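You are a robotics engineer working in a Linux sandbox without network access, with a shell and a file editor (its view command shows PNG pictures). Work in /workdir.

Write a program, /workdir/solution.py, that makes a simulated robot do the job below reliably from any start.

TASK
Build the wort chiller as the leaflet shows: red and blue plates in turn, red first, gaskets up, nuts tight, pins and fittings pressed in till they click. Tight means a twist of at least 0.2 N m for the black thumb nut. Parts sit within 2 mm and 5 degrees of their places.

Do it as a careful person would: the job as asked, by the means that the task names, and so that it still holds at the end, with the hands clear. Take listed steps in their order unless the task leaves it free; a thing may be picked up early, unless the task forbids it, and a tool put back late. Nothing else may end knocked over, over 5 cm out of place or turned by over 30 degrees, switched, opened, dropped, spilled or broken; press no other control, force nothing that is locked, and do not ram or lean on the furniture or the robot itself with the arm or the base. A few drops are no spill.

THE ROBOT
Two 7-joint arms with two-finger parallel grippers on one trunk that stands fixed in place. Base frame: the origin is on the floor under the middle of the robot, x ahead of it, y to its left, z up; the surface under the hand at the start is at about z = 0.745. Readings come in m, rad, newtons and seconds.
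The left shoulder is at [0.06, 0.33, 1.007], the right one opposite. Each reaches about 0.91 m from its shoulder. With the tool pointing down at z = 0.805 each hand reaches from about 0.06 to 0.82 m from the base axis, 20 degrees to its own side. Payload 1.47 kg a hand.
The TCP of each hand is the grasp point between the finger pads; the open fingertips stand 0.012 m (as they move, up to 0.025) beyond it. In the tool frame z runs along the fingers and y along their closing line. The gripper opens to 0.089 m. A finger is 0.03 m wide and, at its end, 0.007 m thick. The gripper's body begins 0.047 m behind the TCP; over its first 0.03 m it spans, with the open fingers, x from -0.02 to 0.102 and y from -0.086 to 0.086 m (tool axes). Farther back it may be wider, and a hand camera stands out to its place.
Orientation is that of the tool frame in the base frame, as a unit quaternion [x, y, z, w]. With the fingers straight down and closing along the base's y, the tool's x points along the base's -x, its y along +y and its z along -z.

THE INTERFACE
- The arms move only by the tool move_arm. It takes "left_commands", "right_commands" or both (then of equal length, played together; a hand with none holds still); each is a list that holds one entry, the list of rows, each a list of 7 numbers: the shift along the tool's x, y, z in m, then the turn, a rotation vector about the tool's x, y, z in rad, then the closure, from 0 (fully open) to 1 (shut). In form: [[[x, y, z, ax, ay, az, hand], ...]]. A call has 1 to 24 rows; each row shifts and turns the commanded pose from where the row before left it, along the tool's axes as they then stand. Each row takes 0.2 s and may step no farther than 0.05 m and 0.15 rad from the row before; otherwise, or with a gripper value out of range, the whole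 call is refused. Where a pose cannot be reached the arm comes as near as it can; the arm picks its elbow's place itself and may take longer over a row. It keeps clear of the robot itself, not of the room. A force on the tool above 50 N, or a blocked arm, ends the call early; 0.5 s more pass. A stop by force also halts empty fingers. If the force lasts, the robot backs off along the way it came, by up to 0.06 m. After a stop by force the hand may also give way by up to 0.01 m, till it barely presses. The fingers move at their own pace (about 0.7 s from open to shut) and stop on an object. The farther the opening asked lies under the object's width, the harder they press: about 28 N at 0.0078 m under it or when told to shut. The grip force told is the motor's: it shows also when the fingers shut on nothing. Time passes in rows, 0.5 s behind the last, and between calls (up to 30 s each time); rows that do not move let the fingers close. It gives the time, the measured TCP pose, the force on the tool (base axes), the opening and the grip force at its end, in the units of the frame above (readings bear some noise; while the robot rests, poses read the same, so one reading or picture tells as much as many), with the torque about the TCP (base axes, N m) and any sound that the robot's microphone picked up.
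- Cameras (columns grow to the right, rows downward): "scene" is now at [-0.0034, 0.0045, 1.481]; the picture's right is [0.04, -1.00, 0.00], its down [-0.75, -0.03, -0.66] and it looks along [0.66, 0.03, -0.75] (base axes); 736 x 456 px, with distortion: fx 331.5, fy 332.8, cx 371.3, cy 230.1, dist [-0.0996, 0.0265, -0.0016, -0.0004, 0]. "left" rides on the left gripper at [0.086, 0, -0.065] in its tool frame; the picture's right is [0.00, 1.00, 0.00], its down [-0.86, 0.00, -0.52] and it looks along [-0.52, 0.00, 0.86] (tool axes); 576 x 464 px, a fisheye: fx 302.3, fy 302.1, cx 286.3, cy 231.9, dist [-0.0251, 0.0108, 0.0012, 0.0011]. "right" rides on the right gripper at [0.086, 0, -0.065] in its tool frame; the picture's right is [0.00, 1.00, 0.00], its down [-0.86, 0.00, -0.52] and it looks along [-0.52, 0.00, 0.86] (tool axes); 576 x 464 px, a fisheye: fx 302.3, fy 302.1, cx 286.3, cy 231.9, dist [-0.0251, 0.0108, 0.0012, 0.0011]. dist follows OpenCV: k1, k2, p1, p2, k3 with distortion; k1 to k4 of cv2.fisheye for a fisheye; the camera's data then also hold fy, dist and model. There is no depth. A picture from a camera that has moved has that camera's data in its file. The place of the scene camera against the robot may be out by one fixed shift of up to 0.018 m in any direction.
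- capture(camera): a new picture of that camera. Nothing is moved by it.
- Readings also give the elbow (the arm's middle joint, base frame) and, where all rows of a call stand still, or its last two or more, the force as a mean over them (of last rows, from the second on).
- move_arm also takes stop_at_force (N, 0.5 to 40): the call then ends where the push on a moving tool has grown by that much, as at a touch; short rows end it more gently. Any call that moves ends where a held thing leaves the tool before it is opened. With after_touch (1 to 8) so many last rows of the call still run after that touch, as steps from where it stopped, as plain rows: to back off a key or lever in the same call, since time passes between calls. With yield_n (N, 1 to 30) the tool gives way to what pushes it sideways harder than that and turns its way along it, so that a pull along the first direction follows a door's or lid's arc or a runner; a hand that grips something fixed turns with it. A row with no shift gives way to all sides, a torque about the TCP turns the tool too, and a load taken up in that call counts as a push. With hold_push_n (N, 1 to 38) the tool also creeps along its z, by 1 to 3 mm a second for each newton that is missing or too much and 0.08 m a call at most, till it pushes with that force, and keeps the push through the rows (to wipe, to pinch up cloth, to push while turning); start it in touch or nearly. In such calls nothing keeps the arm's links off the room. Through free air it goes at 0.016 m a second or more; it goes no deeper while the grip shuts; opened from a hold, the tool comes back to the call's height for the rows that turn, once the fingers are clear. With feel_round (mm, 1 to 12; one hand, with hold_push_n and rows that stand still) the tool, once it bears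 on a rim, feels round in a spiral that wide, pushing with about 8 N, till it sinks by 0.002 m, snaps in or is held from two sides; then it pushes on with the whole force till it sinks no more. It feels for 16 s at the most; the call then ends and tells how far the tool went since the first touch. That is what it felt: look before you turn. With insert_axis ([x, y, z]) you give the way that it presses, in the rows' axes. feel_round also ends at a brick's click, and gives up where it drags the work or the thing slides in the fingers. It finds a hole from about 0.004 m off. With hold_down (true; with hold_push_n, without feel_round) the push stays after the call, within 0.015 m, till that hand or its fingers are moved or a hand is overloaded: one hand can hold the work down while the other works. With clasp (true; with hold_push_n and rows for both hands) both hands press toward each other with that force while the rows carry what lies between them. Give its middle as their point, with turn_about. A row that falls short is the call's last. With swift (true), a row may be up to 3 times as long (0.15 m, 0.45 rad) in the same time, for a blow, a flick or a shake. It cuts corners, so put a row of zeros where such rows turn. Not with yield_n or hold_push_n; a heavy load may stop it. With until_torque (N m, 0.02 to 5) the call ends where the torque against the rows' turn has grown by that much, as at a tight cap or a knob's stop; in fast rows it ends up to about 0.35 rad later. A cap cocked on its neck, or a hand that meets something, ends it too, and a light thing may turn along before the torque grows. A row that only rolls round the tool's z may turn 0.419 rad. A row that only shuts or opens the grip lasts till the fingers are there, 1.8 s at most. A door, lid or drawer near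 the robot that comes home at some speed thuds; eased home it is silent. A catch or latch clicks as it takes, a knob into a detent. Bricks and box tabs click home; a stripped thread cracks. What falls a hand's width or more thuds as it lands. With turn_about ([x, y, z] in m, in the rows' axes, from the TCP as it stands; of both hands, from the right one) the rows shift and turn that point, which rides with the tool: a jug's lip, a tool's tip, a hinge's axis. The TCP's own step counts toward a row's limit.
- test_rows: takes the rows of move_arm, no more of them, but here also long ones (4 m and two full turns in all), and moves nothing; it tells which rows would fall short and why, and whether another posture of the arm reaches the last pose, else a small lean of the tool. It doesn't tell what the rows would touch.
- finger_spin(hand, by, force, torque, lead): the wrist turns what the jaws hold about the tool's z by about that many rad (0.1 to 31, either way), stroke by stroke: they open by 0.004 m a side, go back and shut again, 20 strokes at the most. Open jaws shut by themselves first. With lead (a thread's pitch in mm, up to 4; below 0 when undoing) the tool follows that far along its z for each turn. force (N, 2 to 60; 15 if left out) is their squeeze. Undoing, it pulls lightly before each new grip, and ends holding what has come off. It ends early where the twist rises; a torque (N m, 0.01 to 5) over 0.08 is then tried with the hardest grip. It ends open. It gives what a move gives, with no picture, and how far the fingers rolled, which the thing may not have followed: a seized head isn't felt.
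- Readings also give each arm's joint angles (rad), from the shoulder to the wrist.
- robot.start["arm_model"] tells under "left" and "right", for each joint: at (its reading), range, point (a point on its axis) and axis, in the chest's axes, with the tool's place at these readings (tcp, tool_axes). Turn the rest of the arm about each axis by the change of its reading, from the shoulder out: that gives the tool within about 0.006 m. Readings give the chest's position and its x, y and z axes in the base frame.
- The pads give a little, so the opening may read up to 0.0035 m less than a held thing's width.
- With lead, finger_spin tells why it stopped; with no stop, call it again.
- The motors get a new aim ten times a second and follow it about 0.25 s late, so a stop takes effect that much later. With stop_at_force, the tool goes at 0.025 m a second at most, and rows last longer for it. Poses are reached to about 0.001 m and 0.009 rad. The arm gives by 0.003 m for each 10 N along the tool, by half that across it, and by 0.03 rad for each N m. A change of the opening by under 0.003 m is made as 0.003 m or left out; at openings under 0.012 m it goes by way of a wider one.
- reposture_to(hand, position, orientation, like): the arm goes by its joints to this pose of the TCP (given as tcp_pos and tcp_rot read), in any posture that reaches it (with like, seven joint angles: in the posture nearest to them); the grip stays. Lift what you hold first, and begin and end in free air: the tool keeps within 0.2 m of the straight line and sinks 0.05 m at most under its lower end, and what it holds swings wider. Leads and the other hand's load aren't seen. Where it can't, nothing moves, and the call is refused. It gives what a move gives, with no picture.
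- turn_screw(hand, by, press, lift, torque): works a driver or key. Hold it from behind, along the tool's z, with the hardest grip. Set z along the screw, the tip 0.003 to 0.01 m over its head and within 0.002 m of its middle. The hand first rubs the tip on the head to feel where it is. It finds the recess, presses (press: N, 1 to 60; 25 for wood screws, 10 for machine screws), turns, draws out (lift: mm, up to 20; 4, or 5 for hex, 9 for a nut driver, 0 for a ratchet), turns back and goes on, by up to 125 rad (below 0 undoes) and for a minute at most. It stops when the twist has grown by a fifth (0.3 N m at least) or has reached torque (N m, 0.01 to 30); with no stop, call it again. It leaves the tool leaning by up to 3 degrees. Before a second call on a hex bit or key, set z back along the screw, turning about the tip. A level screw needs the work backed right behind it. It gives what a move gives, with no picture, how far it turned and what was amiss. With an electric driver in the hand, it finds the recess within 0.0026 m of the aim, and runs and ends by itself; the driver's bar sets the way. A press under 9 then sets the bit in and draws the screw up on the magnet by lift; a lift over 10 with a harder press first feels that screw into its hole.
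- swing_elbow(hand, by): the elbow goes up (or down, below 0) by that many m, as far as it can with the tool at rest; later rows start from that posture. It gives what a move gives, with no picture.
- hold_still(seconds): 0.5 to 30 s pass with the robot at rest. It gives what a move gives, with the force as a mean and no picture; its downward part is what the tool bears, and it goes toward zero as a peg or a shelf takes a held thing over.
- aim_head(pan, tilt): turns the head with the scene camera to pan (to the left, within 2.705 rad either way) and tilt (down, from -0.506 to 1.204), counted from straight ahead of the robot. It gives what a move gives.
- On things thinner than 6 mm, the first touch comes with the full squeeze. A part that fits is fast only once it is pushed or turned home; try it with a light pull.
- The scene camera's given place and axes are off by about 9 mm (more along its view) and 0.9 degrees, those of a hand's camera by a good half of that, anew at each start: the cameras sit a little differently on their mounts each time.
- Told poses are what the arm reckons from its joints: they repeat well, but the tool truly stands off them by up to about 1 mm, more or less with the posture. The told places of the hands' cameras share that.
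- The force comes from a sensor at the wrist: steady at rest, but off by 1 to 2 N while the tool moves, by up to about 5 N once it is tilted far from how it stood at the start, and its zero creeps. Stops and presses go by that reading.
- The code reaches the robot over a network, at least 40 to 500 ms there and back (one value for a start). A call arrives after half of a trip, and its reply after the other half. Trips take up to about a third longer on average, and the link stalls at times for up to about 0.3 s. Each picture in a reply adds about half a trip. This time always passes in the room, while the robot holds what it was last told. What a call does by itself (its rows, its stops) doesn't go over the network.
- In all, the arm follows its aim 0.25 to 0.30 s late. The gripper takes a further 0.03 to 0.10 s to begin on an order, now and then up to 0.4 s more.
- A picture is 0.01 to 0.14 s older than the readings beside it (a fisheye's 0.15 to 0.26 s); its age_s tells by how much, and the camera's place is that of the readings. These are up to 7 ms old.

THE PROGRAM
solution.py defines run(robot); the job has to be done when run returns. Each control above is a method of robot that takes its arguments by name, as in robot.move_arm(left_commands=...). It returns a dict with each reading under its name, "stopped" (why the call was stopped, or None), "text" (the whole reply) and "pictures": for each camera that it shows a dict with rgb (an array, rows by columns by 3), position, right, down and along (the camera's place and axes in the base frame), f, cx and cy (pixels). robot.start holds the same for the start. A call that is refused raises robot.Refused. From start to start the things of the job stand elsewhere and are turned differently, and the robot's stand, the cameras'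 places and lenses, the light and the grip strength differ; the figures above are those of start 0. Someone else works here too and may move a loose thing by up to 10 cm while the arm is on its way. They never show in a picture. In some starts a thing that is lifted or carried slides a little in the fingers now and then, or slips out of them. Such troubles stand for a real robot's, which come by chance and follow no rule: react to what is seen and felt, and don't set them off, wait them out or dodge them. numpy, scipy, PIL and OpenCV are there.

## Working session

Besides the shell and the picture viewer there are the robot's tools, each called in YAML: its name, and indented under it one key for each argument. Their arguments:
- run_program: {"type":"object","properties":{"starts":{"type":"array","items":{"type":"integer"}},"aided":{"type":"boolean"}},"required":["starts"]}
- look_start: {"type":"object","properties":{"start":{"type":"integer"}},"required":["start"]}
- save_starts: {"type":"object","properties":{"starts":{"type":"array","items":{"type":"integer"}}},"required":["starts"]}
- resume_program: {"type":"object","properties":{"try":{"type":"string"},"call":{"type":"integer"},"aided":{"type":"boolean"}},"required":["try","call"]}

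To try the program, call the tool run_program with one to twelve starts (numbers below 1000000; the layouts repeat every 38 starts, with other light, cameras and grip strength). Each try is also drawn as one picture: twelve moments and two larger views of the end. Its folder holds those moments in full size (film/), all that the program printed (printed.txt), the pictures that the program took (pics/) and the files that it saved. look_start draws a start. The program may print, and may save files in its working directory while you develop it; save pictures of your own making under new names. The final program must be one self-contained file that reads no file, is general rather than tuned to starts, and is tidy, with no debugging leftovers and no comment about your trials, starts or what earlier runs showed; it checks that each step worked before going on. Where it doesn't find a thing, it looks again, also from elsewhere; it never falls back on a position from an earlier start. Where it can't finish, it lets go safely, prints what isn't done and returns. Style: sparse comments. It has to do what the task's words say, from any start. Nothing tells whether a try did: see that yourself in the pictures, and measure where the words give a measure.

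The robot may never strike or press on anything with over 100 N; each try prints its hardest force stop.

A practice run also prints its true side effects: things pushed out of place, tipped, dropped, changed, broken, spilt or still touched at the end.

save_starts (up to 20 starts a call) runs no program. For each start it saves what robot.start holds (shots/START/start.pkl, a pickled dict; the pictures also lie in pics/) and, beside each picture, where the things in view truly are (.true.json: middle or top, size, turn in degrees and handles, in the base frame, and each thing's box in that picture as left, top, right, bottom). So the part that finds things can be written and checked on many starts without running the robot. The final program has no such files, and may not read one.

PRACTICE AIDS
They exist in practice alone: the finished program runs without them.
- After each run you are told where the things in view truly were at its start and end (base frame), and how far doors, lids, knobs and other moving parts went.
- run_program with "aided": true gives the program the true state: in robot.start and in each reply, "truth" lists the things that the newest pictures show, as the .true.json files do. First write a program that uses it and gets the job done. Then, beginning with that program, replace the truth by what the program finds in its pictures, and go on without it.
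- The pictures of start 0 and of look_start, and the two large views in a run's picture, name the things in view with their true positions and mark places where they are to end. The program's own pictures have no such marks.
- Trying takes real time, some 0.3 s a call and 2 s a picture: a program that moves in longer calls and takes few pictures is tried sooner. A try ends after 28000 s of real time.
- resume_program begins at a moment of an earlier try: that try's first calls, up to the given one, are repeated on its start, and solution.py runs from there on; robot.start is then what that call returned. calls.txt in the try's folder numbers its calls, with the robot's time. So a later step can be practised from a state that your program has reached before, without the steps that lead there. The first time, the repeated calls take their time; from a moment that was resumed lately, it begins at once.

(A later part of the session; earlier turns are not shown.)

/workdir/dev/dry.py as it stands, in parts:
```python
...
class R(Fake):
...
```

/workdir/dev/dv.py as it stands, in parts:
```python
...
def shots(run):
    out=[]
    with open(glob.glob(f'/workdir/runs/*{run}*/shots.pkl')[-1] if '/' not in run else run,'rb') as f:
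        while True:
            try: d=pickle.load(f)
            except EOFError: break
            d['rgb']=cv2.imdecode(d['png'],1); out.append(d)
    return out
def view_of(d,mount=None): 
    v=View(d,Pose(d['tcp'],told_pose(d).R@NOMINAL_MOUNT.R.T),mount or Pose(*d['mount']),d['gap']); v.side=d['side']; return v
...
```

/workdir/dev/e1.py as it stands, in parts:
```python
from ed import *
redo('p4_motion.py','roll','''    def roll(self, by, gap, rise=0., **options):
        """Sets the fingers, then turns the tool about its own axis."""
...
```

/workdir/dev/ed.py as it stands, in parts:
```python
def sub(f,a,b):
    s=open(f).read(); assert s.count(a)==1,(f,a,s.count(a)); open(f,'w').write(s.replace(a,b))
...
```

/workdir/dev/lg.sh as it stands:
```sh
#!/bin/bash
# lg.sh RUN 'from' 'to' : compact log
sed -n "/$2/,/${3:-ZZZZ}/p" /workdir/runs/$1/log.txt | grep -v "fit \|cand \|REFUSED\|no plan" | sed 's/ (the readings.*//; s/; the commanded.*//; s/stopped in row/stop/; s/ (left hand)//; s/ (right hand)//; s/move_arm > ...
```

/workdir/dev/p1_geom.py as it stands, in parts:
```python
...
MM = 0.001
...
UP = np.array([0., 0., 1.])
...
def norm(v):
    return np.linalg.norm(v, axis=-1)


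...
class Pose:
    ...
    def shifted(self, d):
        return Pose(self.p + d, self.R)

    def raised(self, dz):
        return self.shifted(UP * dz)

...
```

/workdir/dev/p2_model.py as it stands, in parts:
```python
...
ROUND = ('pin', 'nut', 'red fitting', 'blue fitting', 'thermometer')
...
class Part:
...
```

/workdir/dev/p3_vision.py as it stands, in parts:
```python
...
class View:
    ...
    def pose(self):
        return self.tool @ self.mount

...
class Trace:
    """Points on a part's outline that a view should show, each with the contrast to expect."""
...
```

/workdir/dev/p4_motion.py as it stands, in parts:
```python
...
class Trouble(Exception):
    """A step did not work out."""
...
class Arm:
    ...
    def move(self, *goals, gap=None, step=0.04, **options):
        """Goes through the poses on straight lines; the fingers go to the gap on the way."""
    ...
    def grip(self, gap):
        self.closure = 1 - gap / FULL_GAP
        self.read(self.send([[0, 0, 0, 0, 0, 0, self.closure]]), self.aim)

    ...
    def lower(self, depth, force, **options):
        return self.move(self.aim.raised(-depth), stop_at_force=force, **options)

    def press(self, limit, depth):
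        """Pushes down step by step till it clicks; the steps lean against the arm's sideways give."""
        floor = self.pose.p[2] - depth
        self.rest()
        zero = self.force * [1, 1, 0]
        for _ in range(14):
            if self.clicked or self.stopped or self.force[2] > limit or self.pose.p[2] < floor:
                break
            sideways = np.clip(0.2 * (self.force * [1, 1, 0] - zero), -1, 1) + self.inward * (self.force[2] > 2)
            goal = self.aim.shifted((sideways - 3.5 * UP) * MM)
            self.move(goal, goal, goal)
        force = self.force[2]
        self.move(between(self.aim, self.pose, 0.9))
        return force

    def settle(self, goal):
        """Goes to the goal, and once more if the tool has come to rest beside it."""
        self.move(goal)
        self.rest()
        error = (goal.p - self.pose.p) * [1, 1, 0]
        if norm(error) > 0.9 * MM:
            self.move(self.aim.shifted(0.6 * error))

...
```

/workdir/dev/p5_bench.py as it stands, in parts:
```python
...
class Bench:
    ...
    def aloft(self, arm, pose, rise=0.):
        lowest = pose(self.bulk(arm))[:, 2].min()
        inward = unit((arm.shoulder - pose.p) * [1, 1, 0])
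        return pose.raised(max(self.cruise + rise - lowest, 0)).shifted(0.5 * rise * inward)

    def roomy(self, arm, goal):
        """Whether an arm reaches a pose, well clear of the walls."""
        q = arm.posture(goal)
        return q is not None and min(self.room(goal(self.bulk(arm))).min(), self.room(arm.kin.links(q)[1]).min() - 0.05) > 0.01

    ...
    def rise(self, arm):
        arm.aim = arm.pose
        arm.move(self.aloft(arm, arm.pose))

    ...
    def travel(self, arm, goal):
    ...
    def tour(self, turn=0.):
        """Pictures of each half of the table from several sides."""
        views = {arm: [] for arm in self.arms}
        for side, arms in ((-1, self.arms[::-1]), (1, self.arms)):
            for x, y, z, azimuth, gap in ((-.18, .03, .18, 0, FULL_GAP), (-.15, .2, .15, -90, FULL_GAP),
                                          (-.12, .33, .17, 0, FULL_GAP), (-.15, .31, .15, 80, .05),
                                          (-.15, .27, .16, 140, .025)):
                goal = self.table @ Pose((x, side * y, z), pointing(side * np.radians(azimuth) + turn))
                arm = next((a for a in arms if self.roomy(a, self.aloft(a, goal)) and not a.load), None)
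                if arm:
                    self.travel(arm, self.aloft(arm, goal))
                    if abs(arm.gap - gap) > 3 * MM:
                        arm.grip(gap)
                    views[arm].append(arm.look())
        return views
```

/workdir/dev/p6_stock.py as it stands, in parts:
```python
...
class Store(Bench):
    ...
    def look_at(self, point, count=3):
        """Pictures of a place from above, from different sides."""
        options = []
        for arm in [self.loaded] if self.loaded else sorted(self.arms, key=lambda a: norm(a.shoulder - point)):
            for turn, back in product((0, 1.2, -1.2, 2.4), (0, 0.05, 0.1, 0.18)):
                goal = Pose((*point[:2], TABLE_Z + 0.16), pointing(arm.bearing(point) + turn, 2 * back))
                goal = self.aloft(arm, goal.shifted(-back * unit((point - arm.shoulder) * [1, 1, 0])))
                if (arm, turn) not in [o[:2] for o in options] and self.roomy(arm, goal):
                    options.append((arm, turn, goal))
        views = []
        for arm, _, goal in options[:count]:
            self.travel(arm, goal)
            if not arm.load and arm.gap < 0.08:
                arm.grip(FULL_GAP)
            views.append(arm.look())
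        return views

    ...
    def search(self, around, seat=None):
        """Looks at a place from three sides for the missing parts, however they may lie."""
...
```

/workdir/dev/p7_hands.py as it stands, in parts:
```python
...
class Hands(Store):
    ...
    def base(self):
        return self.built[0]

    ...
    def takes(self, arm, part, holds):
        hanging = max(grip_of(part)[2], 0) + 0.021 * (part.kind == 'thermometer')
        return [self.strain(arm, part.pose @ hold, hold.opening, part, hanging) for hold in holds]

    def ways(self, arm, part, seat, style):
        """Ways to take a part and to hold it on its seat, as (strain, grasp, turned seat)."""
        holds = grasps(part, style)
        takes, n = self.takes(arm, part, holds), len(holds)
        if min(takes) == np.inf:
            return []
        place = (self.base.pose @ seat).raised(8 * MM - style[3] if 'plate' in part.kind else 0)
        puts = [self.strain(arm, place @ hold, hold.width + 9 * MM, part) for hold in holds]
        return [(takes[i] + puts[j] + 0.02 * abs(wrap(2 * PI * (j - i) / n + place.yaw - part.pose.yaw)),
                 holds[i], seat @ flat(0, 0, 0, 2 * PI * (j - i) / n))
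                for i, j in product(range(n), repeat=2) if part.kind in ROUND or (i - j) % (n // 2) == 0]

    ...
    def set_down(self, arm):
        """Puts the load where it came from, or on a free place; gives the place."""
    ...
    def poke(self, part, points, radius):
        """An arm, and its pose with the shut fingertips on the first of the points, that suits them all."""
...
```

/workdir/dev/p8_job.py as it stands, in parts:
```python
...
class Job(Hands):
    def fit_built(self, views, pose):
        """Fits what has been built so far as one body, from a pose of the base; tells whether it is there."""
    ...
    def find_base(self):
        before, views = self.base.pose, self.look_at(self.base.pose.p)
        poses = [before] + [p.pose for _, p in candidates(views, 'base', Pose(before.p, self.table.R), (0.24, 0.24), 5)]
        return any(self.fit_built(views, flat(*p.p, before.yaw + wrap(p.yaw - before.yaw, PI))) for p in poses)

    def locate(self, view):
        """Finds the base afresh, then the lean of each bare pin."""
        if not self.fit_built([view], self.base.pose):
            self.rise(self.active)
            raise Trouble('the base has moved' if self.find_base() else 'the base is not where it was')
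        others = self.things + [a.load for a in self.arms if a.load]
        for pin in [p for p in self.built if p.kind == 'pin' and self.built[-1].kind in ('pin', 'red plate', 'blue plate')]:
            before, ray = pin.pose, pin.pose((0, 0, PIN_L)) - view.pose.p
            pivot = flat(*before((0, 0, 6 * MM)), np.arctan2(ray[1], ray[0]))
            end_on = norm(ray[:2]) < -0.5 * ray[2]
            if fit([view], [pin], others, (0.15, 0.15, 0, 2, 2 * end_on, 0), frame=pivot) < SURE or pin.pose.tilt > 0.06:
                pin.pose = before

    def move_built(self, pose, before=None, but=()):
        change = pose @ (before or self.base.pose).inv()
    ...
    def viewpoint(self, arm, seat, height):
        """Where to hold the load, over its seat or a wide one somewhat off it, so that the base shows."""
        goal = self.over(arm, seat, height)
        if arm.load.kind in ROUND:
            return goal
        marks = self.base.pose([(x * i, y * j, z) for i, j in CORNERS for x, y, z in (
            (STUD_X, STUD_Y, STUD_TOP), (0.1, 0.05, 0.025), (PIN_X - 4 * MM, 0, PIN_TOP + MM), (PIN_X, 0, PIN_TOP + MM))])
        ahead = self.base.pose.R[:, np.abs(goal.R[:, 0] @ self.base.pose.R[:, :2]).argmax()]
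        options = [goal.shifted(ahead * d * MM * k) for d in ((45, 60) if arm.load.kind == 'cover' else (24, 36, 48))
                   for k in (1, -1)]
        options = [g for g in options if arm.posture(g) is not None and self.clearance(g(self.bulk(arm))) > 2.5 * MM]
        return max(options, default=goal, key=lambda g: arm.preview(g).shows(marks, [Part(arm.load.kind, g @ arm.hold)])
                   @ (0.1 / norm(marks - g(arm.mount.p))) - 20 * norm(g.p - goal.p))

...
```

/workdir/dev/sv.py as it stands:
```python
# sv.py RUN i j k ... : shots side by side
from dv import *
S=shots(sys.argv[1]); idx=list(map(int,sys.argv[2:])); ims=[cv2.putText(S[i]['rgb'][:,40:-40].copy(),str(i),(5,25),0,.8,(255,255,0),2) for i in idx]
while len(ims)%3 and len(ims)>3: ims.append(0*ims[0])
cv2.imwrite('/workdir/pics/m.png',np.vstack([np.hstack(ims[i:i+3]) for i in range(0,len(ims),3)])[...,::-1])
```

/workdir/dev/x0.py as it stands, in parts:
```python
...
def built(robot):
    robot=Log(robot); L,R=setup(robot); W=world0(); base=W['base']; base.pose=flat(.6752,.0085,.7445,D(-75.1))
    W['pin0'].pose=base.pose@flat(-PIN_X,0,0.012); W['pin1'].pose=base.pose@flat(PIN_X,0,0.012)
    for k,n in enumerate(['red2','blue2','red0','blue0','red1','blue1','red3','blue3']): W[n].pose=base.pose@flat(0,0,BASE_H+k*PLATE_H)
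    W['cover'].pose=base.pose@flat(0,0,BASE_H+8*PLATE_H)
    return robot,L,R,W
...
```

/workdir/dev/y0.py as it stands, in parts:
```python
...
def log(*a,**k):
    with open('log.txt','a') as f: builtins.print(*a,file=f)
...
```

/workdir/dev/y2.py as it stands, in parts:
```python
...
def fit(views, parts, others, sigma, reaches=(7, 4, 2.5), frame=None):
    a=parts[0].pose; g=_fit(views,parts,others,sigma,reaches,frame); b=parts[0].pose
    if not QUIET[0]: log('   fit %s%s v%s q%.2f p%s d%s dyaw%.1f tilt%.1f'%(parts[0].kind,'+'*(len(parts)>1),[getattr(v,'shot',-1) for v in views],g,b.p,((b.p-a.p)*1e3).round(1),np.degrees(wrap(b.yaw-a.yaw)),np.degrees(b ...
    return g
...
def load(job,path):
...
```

```bash
cd /workdir/dev; cat /tmp/t43.txt; sed -n '/== 11 the cover/,$p' /workdir/runs/024_start87/log.txt | head -50 | cut -c1-170
```

```text
190/1 thermometer t180: l w32 lean-30->80 tilt70 c2+29 | l w32 lean-0->12 tilt58 c0+15 | direct 27s
190/4 nut t48: r w24 lean2->50 tilt0 c0+2 | direct 8s
190/7 blue fitting t90: l w18 lean-12->78 tilt0 c2+10 | direct 5s
197/5 nut t89: l w24 lean-19->70 tilt0 c2+5 | direct 8s
197/7 red fitting t0: STUCK 6s
204/4 nut t180: l w24 lean-60->30 tilt90 c2+33 | l w24 lean-10->80 tilt0 c1+2 | direct 34s
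204/7 red fitting t92: l w18 lean-22->70 tilt0 c2+1 | direct 4s
204/9 blue fitting t90: l w8 lean-12->78 tilt0 c2+0 | direct 4s
218/1 thermometer t57: STUCK 5s
218/3 nut t49: l w24 lean1->50 tilt0 c0+2 | direct 6s
218/7 blue fitting t90: STUCK 3s
225/2 nut t180: STUCK 11s
225/4 nut t180: l w24 lean60->-30 tilt90 c2+33 | r w24 lean-10->80 tilt0 c1+2 | direct 61s
225/5 red fitting t92: l w8 lean-12->80 tilt0 c2+2 | direct 19s
225/6 blue fitting t91: l w18 lean0->-0 tilt91 c2+27 | l w18 lean-21->70 tilt0 c2+1 | direct 27s
232/3 nut t50: l w24 lean9->-40 tilt0 c2+2 | direct 4s
232/5 red fitting t89: l w18 lean-1->-1 tilt89 c1+25 | l w18 lean-19->70 tilt0 c2+3 | direct 8s
239/7 red fitting t90: STUCK 3s

== 11 the cover call 311 t 400
   pick right cover [ 0.3664 -0.7485  0.7446] lean 0 cant 0 p[ 0.  0. 38.] seat
   fit cover v[60] q0.90 p[ 0.3661 -0.7486  0.7443] d[-0.3 -0.1 -0.7] dyaw0.0 tilt0.0
   fit cover v[61] q0.93 p[ 0.3659 -0.7488  0.7442] d[-0.2 -0.2 -0.8] dyaw-0.1 tilt0.0
   take True gap 22.0 F[ 1.1 -0.5 -5.9]
   load: slide [0.1 0.  0.6] tilt 0.1
   fit base v[62] q1.00 p[ 0.4881 -0.4838  0.7449] d[ 0.4  0.2 -0.1] dyaw0.0 tilt0.0
   fit pin v[62] q0.87 p[ 0.4968 -0.419   0.7569] d[0.1 0.  0. ] dyaw-0.0 tilt1.1
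   fit pin v[62] q0.00 p[ 0.4796 -0.5483  0.7569] d[0. 0. 0.] dyaw0.0 tilt0.8
   load: slide [0.1 0.  0.6] tilt 0.1
   fit base v[63] q0.00 p[ 0.4881 -0.4838  0.7449] d[-0.   0.  -0.1] dyaw-0.0 tilt0.0
   fit base v[64, 65, 66] q0.18 p[ 0.4887 -0.485   0.745 ] d[ 0.6 -1.2 -0. ] dyaw0.8 tilt0.0
   fit base v[64, 65, 66] q0.16 p[ 0.5566 -0.2403  0.745 ] d[0.7 0.3 0. ] dyaw0.5 tilt0.0
   fit base v[64, 65, 66] q0.45 p[ 0.5841 -0.7186  0.745 ] d[-1.7  1.3  0. ] dyaw0.1 tilt0.0
   fit base v[64, 65, 66] q0.21 p[ 0.496  -0.2375  0.7449] d[ 2.3 -2.6 -0.1] dyaw-0.9 tilt0.0
   fit base v[64, 65, 66] q0.25 p[ 0.6194 -0.6751  0.745 ] d[-0.3 -0.4  0. ] dyaw0.3 tilt0.0
   fit base v[64, 65, 66] q0.23 p[ 0.4671 -0.3261  0.7451] d[0.2 0.7 0.1] dyaw2.1 tilt0.0
   TROUBLE Trouble('the base is not where it was') at [ 0.4881 -0.4838  0.9051] call 338
   load: slide [0.1 0.1 0.6] tilt 0.1
   fit base v[67] q1.00 p[ 0.4882 -0.4838  0.7449] d[ 0.1  0.  -0.1] dyaw0.0 tilt0.0
   fit pin v[67] q1.00 p[ 0.4969 -0.419   0.7569] d[-0.  0. -0.] dyaw-0.0 tilt1.1
   fit pin v[67] q0.00 p[ 0.4797 -0.5483  0.7569] d[0. 0. 0.] dyaw0.0 tilt0.8
   load: slide [0.1 0.1 0.6] tilt 0.0
   fit base v[68] q0.00 p[ 0.4884 -0.4838  0.7449] d[ 0.2 -0.  -0.1] dyaw-0.1 tilt0.0
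   fit base v[69, 70, 71] q0.19 p[ 0.4888 -0.485   0.745 ] d[ 0.5 -1.2 -0. ] dyaw0.8 tilt0.0
   fit base v[69, 70, 71] q0.18 p[ 0.5583 -0.2389  0.745 ] d[ 2.3  1.6 -0. ] dyaw0.4 tilt0.0
   fit base v[69, 70, 71] q0.44 p[ 0.584  -0.7187  0.7451] d[-1.9  1.2  0.1] dyaw0.3 tilt0.0
   fit base v[69, 70, 71] q0.16 p[ 0.6206 -0.6673  0.7451] d[ 0.8 -1.1  0.1] dyaw-0.2 tilt0.0
   fit base v[69, 70, 71] q0.19 p[ 0.4953 -0.2371  0.7449] d[ 2.9 -3.6 -0.1] dyaw-1.0 tilt0.0
   fit base v[69, 70, 71] q0.21 p[ 0.7229 -0.5597  0.7449] d[ 2.7 -2.4 -0.1] dyaw-2.4 tilt0.0
   TROUBLE Trouble('the base is not where it was') at [ 0.4882 -0.4839  0.9052] call 355
   #359 move_arm >> stopped in row 1 (right hand): FORCE
   set down at [ 0.3659 -0.7488  0.7442]
   search [ 0.366 -0.749  0.744] ['cover'] shot 72 call 362
     cand cover sup 759 q0.90 mid [ 0.367 -0.749  0.749] tilt 0
     cand cover sup 761 q0.90 mid [ 0.367 -0.749  0.749] tilt 0
     cand cover sup -193 q0.26 mid [ 0.375 -0.75   0.766] tilt 25
   enter cover [ 0.3668 -0.7487  0.745 ] yaw 42 tilt 0 stray
   pick right cover [ 0.3668 -0.7487  0.745 ] lean 0 cant 0 p[ 0.  0. 38.] seat
   fit cover v[75] q0.91 p[ 0.3663 -0.749   0.7441] d[-0.5 -0.2 -0.9] dyaw0.1 tilt0.0
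   fit cover v[76] q0.92 p[ 0.3662 -0.7491  0.7442] d[-0.1 -0.2 -0.8] dyaw-0.1 tilt0.0
   take True gap 22.0 F[ 1.  -0.5 -6. ]
   load: slide [ 0.3 -0.   0.5] tilt 0.0
   fit base v[77] q0.92 p[ 0.4883 -0.484   0.7449] d[ 0.1 -0.2 -0.1] dyaw0.1 tilt0.0
   fit pin v[77] q0.87 p[ 0.4969 -0.4192  0.7569] d[ 0. -0.  0.] dyaw0.0 tilt1.2
   fit pin v[77] q0.00 p[ 0.4798 -0.5485  0.7569] d[0. 0. 0.] dyaw0.0 tilt0.8
   load: slide [0.3 0.  0.5] tilt 0.0
   fit base v[78] q0.00 p[ 0.4883 -0.484   0.7449] d[ 0.  -0.  -0.1] dyaw-0.0 tilt0.0
   fit base v[79, 80, 81] q0.17 p[ 0.4887 -0.4852  0.745 ] d[ 0.4 -1.2 -0. ] dyaw0.7 tilt0.0
   fit base v[79, 80, 81] q0.21 p[ 0.5577 -0.2399  0.745 ] d[ 1.6  0.9 -0. ] dyaw0.6 tilt0.0
```

```bash
cd /workdir/dev; ./lg.sh 024_start37 '== 16' | grep -v "roll 5.70\|until\|torque against" | head -120
```

```text
== 16 tightening the nuts call 480 t 773
 #503 stop 4: the torque grew by the amount asked
 roll 4.36: q7 -2.49 p[0.637 0.1072 0.8434] F[2.5 0.1 0. ] tw 0.29 gap 23.5
 #506 stop 3: the torque grew by the amount asked
 roll 0.80: q7 1.67 p[0.6363 0.1061 0.8433] F[-0.7 0.2 0.2] tw 0.09 gap 24.0
 tightened (1, 1) True t 875
 #531 stop 15: the torque grew by the amount asked
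 roll 0.44: q7 2.82 p[ 0.6891 -0.0643 0.8423] F[-0.9 0.2 0.3] tw 0.09 gap 24.0
 #534 stop 3: the torque grew by the amount asked
 roll 0.80: q7 -1.48 p[ 0.6893 -0.0629 0.8419] F[ 1.8 1.8 -0.2] tw 0.16 gap 23.3
 tightened (-1, -1) True t 955
 #561 stop 14: the torque grew by the amount asked
 roll 0.66: q7 -2.80 p[0.7042 0.1016 0.8435] F[ 2.9 0.6 -0.3] tw 0.08 gap 23.3
 #564 stop 3: the torque grew by the amount asked
 roll 0.80: q7 1.60 p[0.704 0.1016 0.8437] F[1.3 0.1 0.1] tw 0.12 gap 23.3
 tightened (1, -1) True t 1047
 #591 stop 6: the torque grew by the amount asked
 roll 3.60: q7 2.57 p[ 0.6215 -0.0588 0.8418] F[-0.6 -0.2 0.6] tw 0.05 gap 23.5
 #594 stop 3: the torque grew by the amount asked
 roll 0.80: q7 -1.67 p[ 0.6214 -0.0579 0.8411] F[ 0.9 0.3 -0.3] tw 0.22 gap 23.5
 tightened (-1, 1) True t 1135
 #609 stop 3: the torque grew by the amount asked
 roll 0.80: q7 1.80 p[0.6364 0.1067 0.8428] F[-0.2 0.3 0.2] tw 0.27 gap 24.0
 tightened (1, 1) False t 1159
 #624 stop 9: the torque grew by the amount asked
 roll 2.92: q7 2.65 p[ 0.6891 -0.0642 0.8415] F[-0.1 -0.9 1.4] tw 0.28 gap 24.0
 #627 stop 3: the torque grew by the amount asked
 roll 0.80: q7 -1.69 p[ 0.6889 -0.0631 0.841 ] F[ 0.6 1.9 -0.3] tw 0.19 gap 24.0
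 tightened (-1, -1) True t 1194
 #642 stop 3: the torque grew by the amount asked
 roll 0.80: q7 1.85 p[0.7039 0.1018 0.8433] F[-1.3 1.8 1.6] tw 0.17 gap 24.0
 tightened (1, -1) False t 1219
 #657 stop 3: the torque grew by the amount asked
 roll 0.80: q7 -1.83 p[ 0.6211 -0.0575 0.841 ] F[0.7 1.8 0.2] tw 0.07 gap 23.5
 tightened (-1, 1) False t 1244
 #672 stop 3: the torque grew by the amount asked
 roll 0.80: q7 1.64 p[0.6363 0.1065 0.8427] F[0.3 0.1 0.1] tw 0.05 gap 23.5
 tightened (1, 1) False t 1269
== 17 a red fitting call 677 t 1269
 pick left red fitting [0.5972 0.4456 0.745 ] lean 0 cant 0 p[ 0. 0. 32.] seat
 take True gap 17.5 F[ 0.4 0.6 -0.1]
 load: slide [-0.3 -0.1 0.2] tilt 0.2
 #695 stop 1: FORCE
 lower 5: left 9.4 F[-0.1 0.8 0.5] gap 17.5
 #696 the left tool went since the first touch: [-0.0004, 0.0005, -0.0056] | stop 1: it sank and bears again, or is held from two sides
 press: 104.8(-0,1,0.6) 104.8(-2,2,4.8) 104.8(-3,1,9.6) 104.6(-0,1,11.9) 104.0(-1,1,16.0) 104.0(2,0,1.4)
 release: off [-0.4 0.2 3.3] F[2. 0.5 1.4]
 #711 stop 1: FORCE
 lower 4: left [0.6528 0.0633 0.8765] F[0.4 0.8 0.9] gap 0.0
 #718 heard: snap
 press: 131.6(0,1,1.0) 131.6(-1,0,5.8) 131.5(0,0,8.9) 131.5(-1,1,13.9) 131.1(-1,1,16.9) 130.6(-2,1,20.0) 126.6(1,-1,17.9)* 126.8(1,-0,2.7)*
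== 18 a red fitting call 720 t 1332
 pick left red fitting [0.6272 0.3535 0.745 ] lean 0 cant 0 p[ 0. 0. 32.] seat
 take True gap 17.5 F[ 0.2 0.2 -0.1]
 load: slide [-0.2 0.1 0.5] tilt 0.1
 #738 stop 1: FORCE
 lower 5: left 8.2 F[0.4 0.4 0.5] gap 17.5
 press: 108.6(0,1,0.1) 108.6(-1,2,4.0) 107.8(-1,0,6.8) 105.5(1,-1,7.9) 105.1(1,0,10.2) 104.4(-0,1,14.2) 103.9(-0,1,17.1) 104.0(2,0,1.4)
 release: off [-0.7 0.4 3.8] F[1.9 0.1 1.4]
 #756 stop 1: FORCE
 lower 4: left [ 0.6728 -0.0219 0.8752] F[0.2 0.3 0.5] gap 0.0
 #764 heard: snap | stop 3: the force on the tool passed its limit at 50 N
 press: 130.2(0,-0,0.3) 130.1(-1,-1,4.9) 130.0(1,0,7.1) 130.0(-1,-1,10.7) 129.7(-0,-0,14.3) 129.5(-0,-0,17.0) 129.3(-1,-0,20.7) 125.3(1,-0,0.6)* 125.3
== 19 a blue fitting call 766 t 1401
 pick left blue fitting [0.5521 0.4679 0.745 ] lean 0 cant 0 p[ 0. 0. 32.] seat
 take True gap 17.5 F[0.1 0.6 0. ]
 load: slide [-0.4 -0. 0.4] tilt 0.2
 #785 stop 1: FORCE
 lower 5: left 7.7 F[0. 0.7 0.5] gap 17.5
 press: 108.8(-0,1,0.3) 108.8(-2,2,4.1) 108.1(-2,1,7.5) 107.5(-1,1,9.8) 104.6(0,1,9.8) 104.6(0,1,13.5) 104.3(0,1,17.8) 104.3(-0,1,1.7)
 release: off [-0.2 0.3 4.1] F[-0.4 0.8 1.7]
 #802 stop 1: FORCE
 lower 4: left [0.6798 0.0616 0.8767] F[0.3 0.6 1. ] gap 0.0
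 #811 heard: snap | stop 3: the force on the tool passed its limit at 50 N
 press: 131.7(0,1,0.4) 131.6(-1,1,5.2) 131.6(-1,1,8.1) 131.6(-1,1,12.7) 131.6(0,0,14.9) 131.5(-0,0,18.4) 131.0(-1,1,23.0) 130.6(-1,1,25.6) 126.8(1,0,0
== 20 a blue fitting call 813 t 1468
 pick left blue fitting [0.5361 0.3782 0.745 ] lean 0 cant 0 p[ 0. 0. 32.] seat
 take True gap 17.5 F[ 0.4 0.1 -0.4]
 load: slide [-0.3 -0.1 0.1] tilt 0.2
 #831 stop 1: FORCE
 lower 5: left 9.5 F[-0.8 0.6 -0.2] gap 17.5
 #832 the left tool went since the first touch: [-0.0009, 0.0006, -0.0051] | heard: snap | stop 1: it sank and bears again, or is held from two sides
 press: 100.3(1,-0,0.3)* 100.3(0,-0,0.5)*
 release: off [-0.5 -0. -0.2] F[ 0.3 -0.4 0.5]
== 21 the thermometer call 838 t 1518
 pick left thermometer [0.6196 0.1818 0.7739] lean 0 cant 0 p[ 0. 0. 24.] seat
 take True gap 31.7 F[ 0.3 0.5 -0.9]
 load: slide [-0.2 0.1 0.1] tilt 0.4
 #855 stop 1: FORCE
 lower 5: left 11.7 F[ 1.1 -0.2 -2.6] gap 31.7
 press: 131.3(0,0,-3.8) 131.3(-1,1,2.4) 129.9(-0,0,4.3) 127.6(1,-0,4.8) 126.3(1,0,7.2) 125.2(0,0,10.5) 124.7(1,0,13.3) 124.2(2,0,16.7) 124.1(1,0,0.4)
 release: off [-0.7 0.1 4.5] F[0.6 0.4 0.4]
 #873 stop 1: FORCE
 lower 4: left [0.6638 0.0211 0.8807] F[0.3 0.5 1. ] gap 0.0
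 #880 heard: snap
 press: 135.4(0,0,0.3) 135.3(-2,1,5.4) 135.3(-1,1,8.1) 135.3(-2,1,12.0) 135.2(-1,1,16.1) 135.1(-1,1,18.9) 129.9(4,-2,15.3)* 130.0(2,-0,2.3)*
```

```bash
cd /workdir/dev; for r in 37 50 51 87; do python - <<E
import collections
L=[l.split() for l in open('/workdir/runs/024_start$r/times.txt')]
d=collections.OrderedDict()
for l in L: d[l[6]]=d.get(l[6],0)+float(l[3])
print($r,'total %.0f min'%(sum(d.values())/60),{k:round(v/60,1) for k,v in d.items()})
E
done; ls /workdir/runs/024_start37 /workdir/runs/024_start37/film | head -60; python sv.py 024_start87 62 63 64
```

```text
37 total 60 min {'0': 0.8, '1': 0.8, '2': 0.8, '3': 0.8, '4': 0.8, '5': 1.3, '6': 0.7, '7': 0.8, '8': 0.7, '9': 0.7, '10': 1.7, '11': 1.1, '12': 0.7, '13': 0.6, '14': 0.8, '15': 2.9, '16': 21.2, '17': 4.0, '18': 5.0, '19': 5.2, '20': 3.8, '21': 4.3}
50 total 52 min {'0': 0.8, '1': 0.7, '2': 0.6, '3': 0.6, '4': 0.6, '5': 0.7, '6': 0.8, '7': 0.7, '8': 0.7, '9': 0.7, '10': 0.7, '11': 0.8, '12': 0.6, '13': 0.7, '14': 0.6, '15': 0.6, '16': 20.1, '17': 3.2, '18': 2.9, '19': 5.1, '20': 5.9, '21': 3.9}
51 total 44 min {'0': 0.7, '1': 0.7, '2': 0.6, '3': 0.6, '4': 0.6, '5': 0.6, '6': 1.3, '7': 0.7, '8': 0.7, '9': 0.7, '10': 0.6, '11': 0.8, '12': 0.6, '13': 0.7, '14': 0.7, '15': 0.6, '16': 17.6, '17': 3.0, '18': 3.7, '19': 2.2, '20': 2.2, '21': 4.2}
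87 total 15 min {'0': 0.7, '1': 0.7, '2': 0.6, '3': 0.6, '4': 0.6, '5': 0.7, '6': 0.7, '7': 0.7, '8': 0.7, '9': 0.7, '10': 0.8, '11': 7.3}
/workdir/runs/024_start37:
calls.txt
film
film.png
log.txt
pics
printed.txt
shots.pkl
solution.py
state_1.pkl
state_10.pkl
state_11.pkl
state_12.pkl
state_13.pkl
state_14.pkl
state_15.pkl
state_16.pkl
state_17.pkl
state_18.pkl
state_19.pkl
state_2.pkl
state_20.pkl
state_21.pkl
state_22.pkl
state_3.pkl
state_4.pkl
state_5.pkl
state_6.pkl
state_7.pkl
state_8.pkl
state_9.pkl
times.txt

/workdir/runs/024_start37/film:
00_0s.png
01_55s.png
02_106s.png
03_165s.png
04_262s.png
05_370s.png
06_572s.png
07_744s.png
08_918s.png
09_1131s.png
10_1321s.png
11_1591s.png
```

View /workdir/pics/m.png

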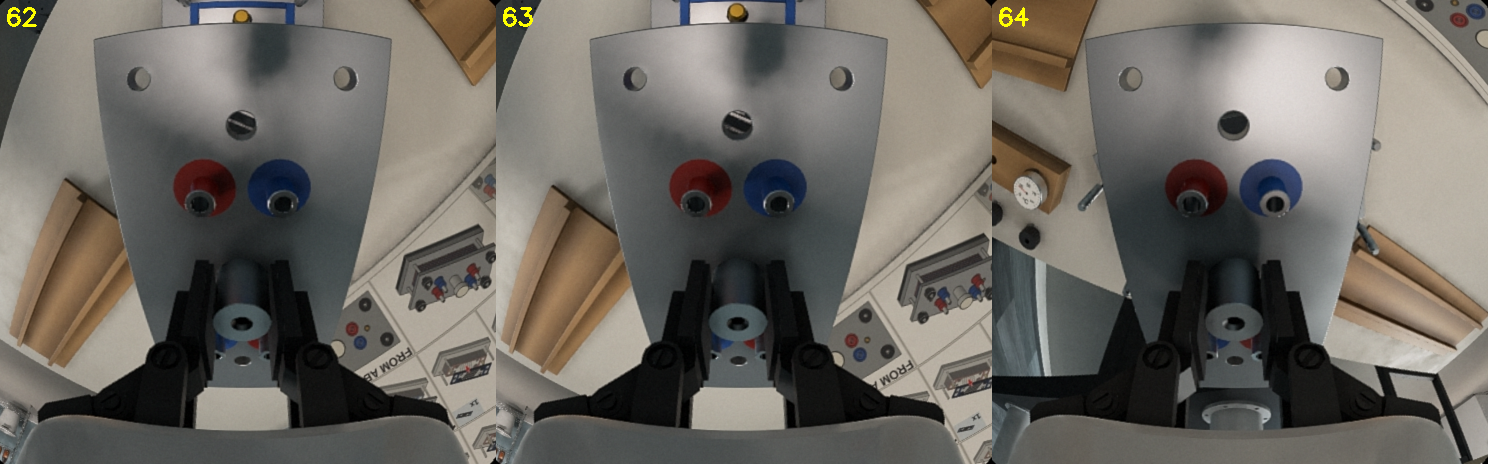

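```bash
cd /workdir/dev; sed -n '/== 20 a blue/,/== 21/p' /workdir/runs/024_start37/log.txt | cut -c1-200; grep -h "went since\|passed its" /workdir/runs/024_start5*/log.txt | cut -c1-170; cat > t44.py <<'E'
from dv import *
run=sys.argv[1]; S=shots(run)
class U(pickle.Unpickler):
    def persistent_load(s,i):
        a=pickle.loads(i[1])
        if i[0]=='pose': return Pose(*a)
        p=Part(a[0],Pose(*a[1:3])); p.level,p.stray=a[3:]; return p
d=U(open(glob.glob(f'/workdir/runs/*{run}*/state_22.pkl')[0],'rb')).load(); B=d['built']; base=B[0]
V=[view_of(s) for s in S[-2:]]
for p in B:
    if p.kind in ROUND and p.kind!='pin':
        out=[]
        for v in V:
            q=Part(p.kind,p.pose); g=fit([v],[q],[b for b in B if b is not p],(0.3,0.3,3,0.5,0.5,0)); out.append('%.2f z%.1f'%(g,(q.pose.p[2]-base.pose.p[2])*1e3))
        print(p.kind,p.pose.p,out)
cv2.imwrite('/workdir/pics/m.png',np.hstack([cv2.resize(s['rgb'][:330,100:-100],None,fx=2,fy=2,interpolation=cv2.INTER_CUBIC) for s in S[-2:]])[...,::-1])
E
python t44.py 024_start37
```

```text
== 20 a blue fitting call 813 t 1468
   pick left blue fitting [0.5361 0.3782 0.745 ] lean 0 cant 0 p[ 0.  0. 32.] seat
   fit blue fitting v[121] q0.85 p[0.5359 0.3786 0.745 ] d[ 0. -0. -0.] dyaw0.0 tilt0.0
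   fit blue fitting v[122] q0.88 p[0.5358 0.3784 0.745 ] d[-0.1 -0.1  0. ] dyaw0.0 tilt0.0
   take True gap 17.5 F[ 0.4  0.1 -0.4]
   load: slide [-0.3 -0.1  0.1] tilt 0.2
   fit base+ v[123] q0.88 p[0.6629 0.0212 0.7456] d[0.4 0.1 0.6] dyaw0.1 tilt0.1
   #831 move_arm >> stopped in row 1 (left hand): FORCE
   lower 5: left 9.5 F[-0.8  0.6 -0.2] gap 17.5
   #832 move_arm >> the left tool went since the first touch: [-0.0009, 0.0006, -0.0051] | heard: snap | stopped in row 1 (left hand): it sank and bears again, or is held from two sides; the commanded
   press: 100.3(1,-0,0.3)* 100.3(0,-0,0.5)*
   release: off [-0.5 -0.  -0.2] F[ 0.3 -0.4  0.5]
   fit base+ v[124] q0.82 p[0.6627 0.0211 0.7453] d[-0.3 -0.   0.3] dyaw-0.0 tilt0.1
== 21 the thermometer call 838 t 1518
   #724 move_arm >> the left tool went since the first touch: [-0.0008, -0.0001, -0.005]
   #765 move_arm >> the left tool went since the first touch: [-0.0005, 0.0009, -0.0049]
nut [0.636 0.107 0.812] ['0.95 z68.2', '1.00 z68.3']
nut [ 0.691 -0.065  0.812] ['0.24 z69.7', '0.95 z68.1']
nut [0.704 0.101 0.812] ['0.94 z67.6', '0.92 z67.7']
nut [ 0.623 -0.059  0.812] ['0.93 z68.2', '0.88 z68.4']
red fitting [0.653 0.064 0.813] ['0.82 z66.6', '0.78 z66.7']
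red fitting [ 0.673 -0.022  0.813] ['0.20 z69.1', '0.93 z67.5']
blue fitting [0.68  0.062 0.813] ['0.92 z67.0', '0.88 z67.0']
blue fitting [ 0.646 -0.02   0.813] ['0.00 z67.5', '0.80 z68.5']
thermometer [0.663 0.021 0.841] ['0.16 z95.8', '0.60 z98.5']
```

View /workdir/pics/m.png

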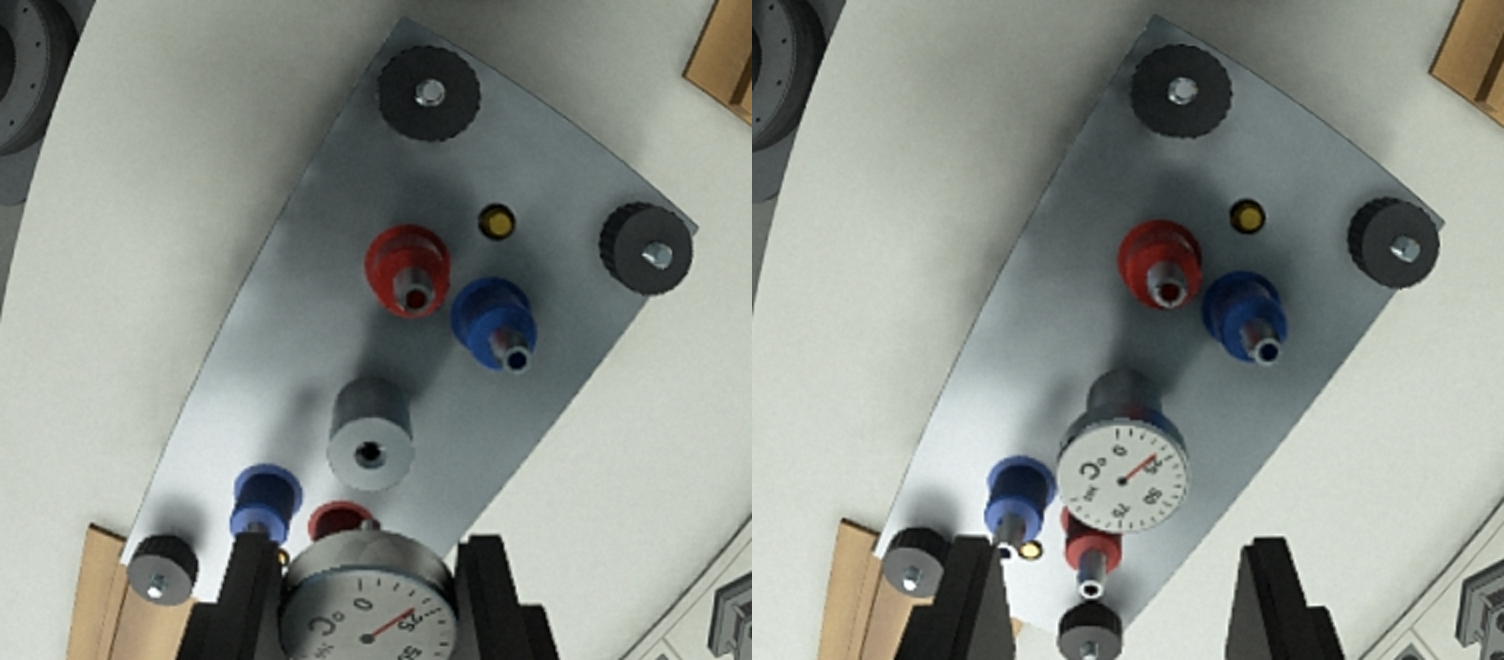

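```bash
cd /workdir/dev; for r in 024_start50 024_start51 024_start37 024_start87 023_start34 023_start27 023_start30; do echo $r; sed -n '/== 1 a guide/,/== 3/p' /workdir/runs/$r/log.txt | grep "press:\|lower\|release\|went since" | cut -c1-190; done; cat /workdir/runs/024_start50/printed.txt | head; tail -3 /workdir/runs/024_start50/calls.txt | cut -c1-200
```

```text
024_start50
   lower 5: left 2.8 F[ 1.2 -1.3 -4. ] gap 7.7
   press: 71.5(0,-1,-6.0) 71.6(-2,0,1.6) 69.7(-3,1,5.5)* 69.7(1,-1,-4.4)*
   release: off [0.4 0.2 2.9] F[ 0.4 -0.7 -6.1]
   lower 5: left 4.4 F[ 1.8 -0.5 -2.4] gap 7.7
   press: 71.9(1,0,-3.6) 71.9(-1,1,2.5) 71.9(-1,1,5.4) 69.2(0,-0,5.7)* 69.2(0,-0,-2.3)*
   release: off [ 0.  -0.   1.8] F[ 0.1 -1.3 -5.6]
024_start51
   lower 5: left 4.4 F[ 1.5 -0.7 -1.7] gap 7.6
   press: 71.5(1,-0,-3.7) 71.5(-2,1,2.5) 71.5(-1,1,7.1) 68.7(0,1,7.1)* 68.7(-0,1,0.5)*
   release: off [-0.1  0.1  1.7] F[ 0.3  0.  -2.5]
   lower 5: left 5.3 F[ 0.9 -0.4 -1.7] gap 7.6
   press: 72.2(0,0,-2.6) 72.2(-2,1,2.7) 72.1(-2,2,7.2) 71.4(-1,1,8.9) 67.5(1,0,8.3)* 67.5(0,0,-0.1)*
   release: off [ 0.2 -0.1  0.7] F[ 1.5 -0.8 -2.9]
024_start37
   lower 5: left 4.5 F[ 1.  -0.6 -1.5] gap 7.9
   press: 73.1(0,-0,-2.7) 73.1(-2,1,3.1) 73.1(-3,0,7.8) 70.0(1,0,6.6)* 70.0(0,-0,-0.8)*
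   release: off [0.5 0.1 1.6] F[ 1.1  0.  -4.7]
   lower 5: left 4.1 F[ 1.2 -0.8 -1.9] gap 7.9
   press: 72.2(0,-0,-3.2) 72.2(-1,1,2.7) 72.2(-1,0,5.7) 69.1(0,-0,6.5)* 69.1(1,-1,-1.4)*
   release: off [0.4 0.2 1.1] F[ 0.1 -0.6 -4.8]
024_start87
   lower 5: left 3.7 F[ 2.3 -0.3 -5.1] gap 7.5
   press: 70.9(1,0,-6.0) 70.8(-1,0,1.7) 68.3(-3,0,5.3)* 68.3(1,-0,-3.1)*
   release: off [0.  0.3 1.4] F[ 0.8  0.  -6.3]
   lower 5: left 3.7 F[ 2.2 -0.7 -5.7] gap 7.5
   press: 70.7(1,-0,-6.0) 70.7(-1,1,1.4) 68.4(-2,1,5.0)* 68.4(1,-0,-2.7)*
   release: off [ 0.2 -0.   1.5] F[ 0.6 -0.1 -6.3]
023_start34
   lower 5: left 4.3 F[ 0.8 -0.5 -0.9] gap 8.0
   press: 71.1(1,-0,-2.2) 71.1(-1,0,2.7) 71.0(-3,1,7.2) 70.6(-1,1,8.4) 67.1(2,-1,7.7)* 67.1(-0,-0,0.1)*
   release: off [0.5 0.4 0.8] F[ 0.9 -0.3 -2.9]
   lower 5: left 16.0 F[-0.5 -0.2 -0.6] gap 7.7
   #88 move_arm >> the left tool went since the first touch: [-0.0012, -0.0009, -0.0057] | heard: snap | stopped in row 1 (left hand): it sank and bears again, or is held from two sides; the
   press: 74.0(0,0,-0.3)* 74.0(-0,0,-0.4)*
   release: off [-0.6 -0.2  6. ] F[-1.9 -2.1 -0.1]
023_start27
   lower 5: left 3.8 F[ 2.1 -0.2 -2.8] gap 8.0
   press: 70.1(1,0,-3.7) 70.1(-2,1,1.9) 70.4(-3,2,6.0) 67.9(1,1,5.9)* 67.8(1,0,-2.1)*
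   release: off [0.2 0.1 1.5] F[ 1.3 -0.3 -5.3]
   lower 5: left 4.7 F[ 0.9 -0.3 -1. ] gap 7.5
   press: 73.4(0,-0,-2.4) 73.4(-2,1,2.9) 73.4(-1,1,6.8) 72.8(-1,1,8.9) 68.6(2,-0,7.1)* 68.6(0,0,0.2)*
   release: off [-0.3  0.   0. ] F[ 0.6  0.1 -2.5]
023_start30
   lower 5: left 3.8 F[ 1.2 -0.2 -1.3] gap 8.0
   press: 71.4(0,0,-2.1) 71.4(-2,1,2.9) 71.0(-2,1,6.9) 67.6(-0,0,6.1)* 67.6(1,-0,0.5)*
   release: off [-0.6  0.1 -0. ] F[ 0.4 -0.2 -2.3]
   lower 5: left 3.5 F[ 0.  -0.5 -0.4] gap 8.0
   press: 73.1(0,-0,-2.1) 73.1(-1,1,3.0) 73.0(-1,0,6.3) 70.5(0,0,6.3)* 70.5(1,-1,-0.8)*
   release: off [-0.4 -0.4  1. ] F[-1.5 -0.1 -1.9]
ALL DONE t 1283
834 1285.1 s move_arm
835 1286.0 s move_arm
836 1288.1 s reposture_to
```

```bash
cd /workdir/dev; cat > /tmp/e.py <<'E'
from ed import *
sub('p4_motion.py','''"""Pushes down step by step till it clicks; the steps lean against the arm's sideways give."""''','''"""Pushes down step by step till it has clicked and bears; the steps lean against the arm's sideways give."""''')
sub('p4_motion.py',"if self.clicked or self.stopped or self.force[2] > limit or self.pose.p[2] < floor:","if self.stopped or self.force[2] > (14 if self.clicked else limit) or self.pose.p[2] < floor:")
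f='p8_job.py'
sub(f,'''        if not self.fit_built([view], self.base.pose):
            self.rise(self.active)
            raise Trouble('the base has moved' if self.find_base() else 'the base is not where it was')
        others = self.things + [a.load for a in self.arms if a.load]
''','''        others = self.things + [a.load for a in self.arms if a.load]
        if sum(len(Trace(view, p, others)) for p in self.built if p.kind in ('base', 'cover')) < 30:
            return
        if not self.fit_built([view], self.base.pose):
            self.rise(self.active)
            if self.loaded:
                self.search(self.set_down(self.loaded))
            raise Trouble('the base has moved' if self.find_base() else 'the base is not where it was')
''')
sub(f,'''        ahead = self.base.pose.R[:, np.abs(goal.R[:, 0] @ self.base.pose.R[:, :2]).argmax()]
        options = [goal.shifted(ahead * d * MM * k) for d in ((45, 60) if arm.load.kind == 'cover' else (24, 36, 48))
                   for k in (1, -1)]
''','''        axis, offsets = (1, (45, 60)) if arm.load.kind == 'cover' else (0, (24, 36, 48))
        options = [goal.shifted(self.base.pose.R[:, axis] * d * MM * k) for d in offsets for k in (1, -1)]
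''')
sub('p6_stock.py',"for arm in [self.loaded] if self.loaded else sorted(self.arms, key=lambda a: norm(a.shoulder - point)):","for arm in sorted(self.arms, key=lambda a: norm(a.shoulder - point)):")
sub('p6_stock.py',"if not arm.load and arm.gap < 0.08:","if arm.gap < 0.08:")
sub('p5_bench.py',"if self.roomy(a, self.aloft(a, goal)) and not a.load), None)","if self.roomy(a, self.aloft(a, goal))), None)")
sub('p7_hands.py',"""        return [(takes[i] + puts[j] + 0.02""","""        if part.kind == 'cover':  # held lengthwise it hides most of the base
            puts = np.add(puts, [3, 0, 3, 0])
        return [(takes[i] + puts[j] + 0.02""")
E
PYTHONPATH=. python /tmp/e.py
cat > y8.py <<'E'
# after each pin: push on its top as well, to see whether it goes deeper
_press_in=Job.press_in
def press_in(s,kind,seat):
    _press_in(s,kind,seat); part=s.built[-1]
    arm,touch=s.poke(part,[part.pose(UP*part.top)],4*MM); s.travel(arm,s.aloft(arm,touch.raised(0.02))); arm.grip(0); arm.settle(touch.raised(0.018)); arm.lower(0.02,4)
    log('   touch z',(touch.p[2]-.745)*1e3); arm.clicked=False; arm.press(30,0.005); arm.move(touch.raised(0.03))
Job.press_in=press_in
LAST=3
E
./build.sh y0.py y2.py y3.py y8.py; python dry.py 12 3| tail -2; (python t12.py > /tmp/t12.txt 2>&1 &)
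```

```text
2023 /workdir/solution.py
ALL DONE t 0
moves 57 short [] 1s
```

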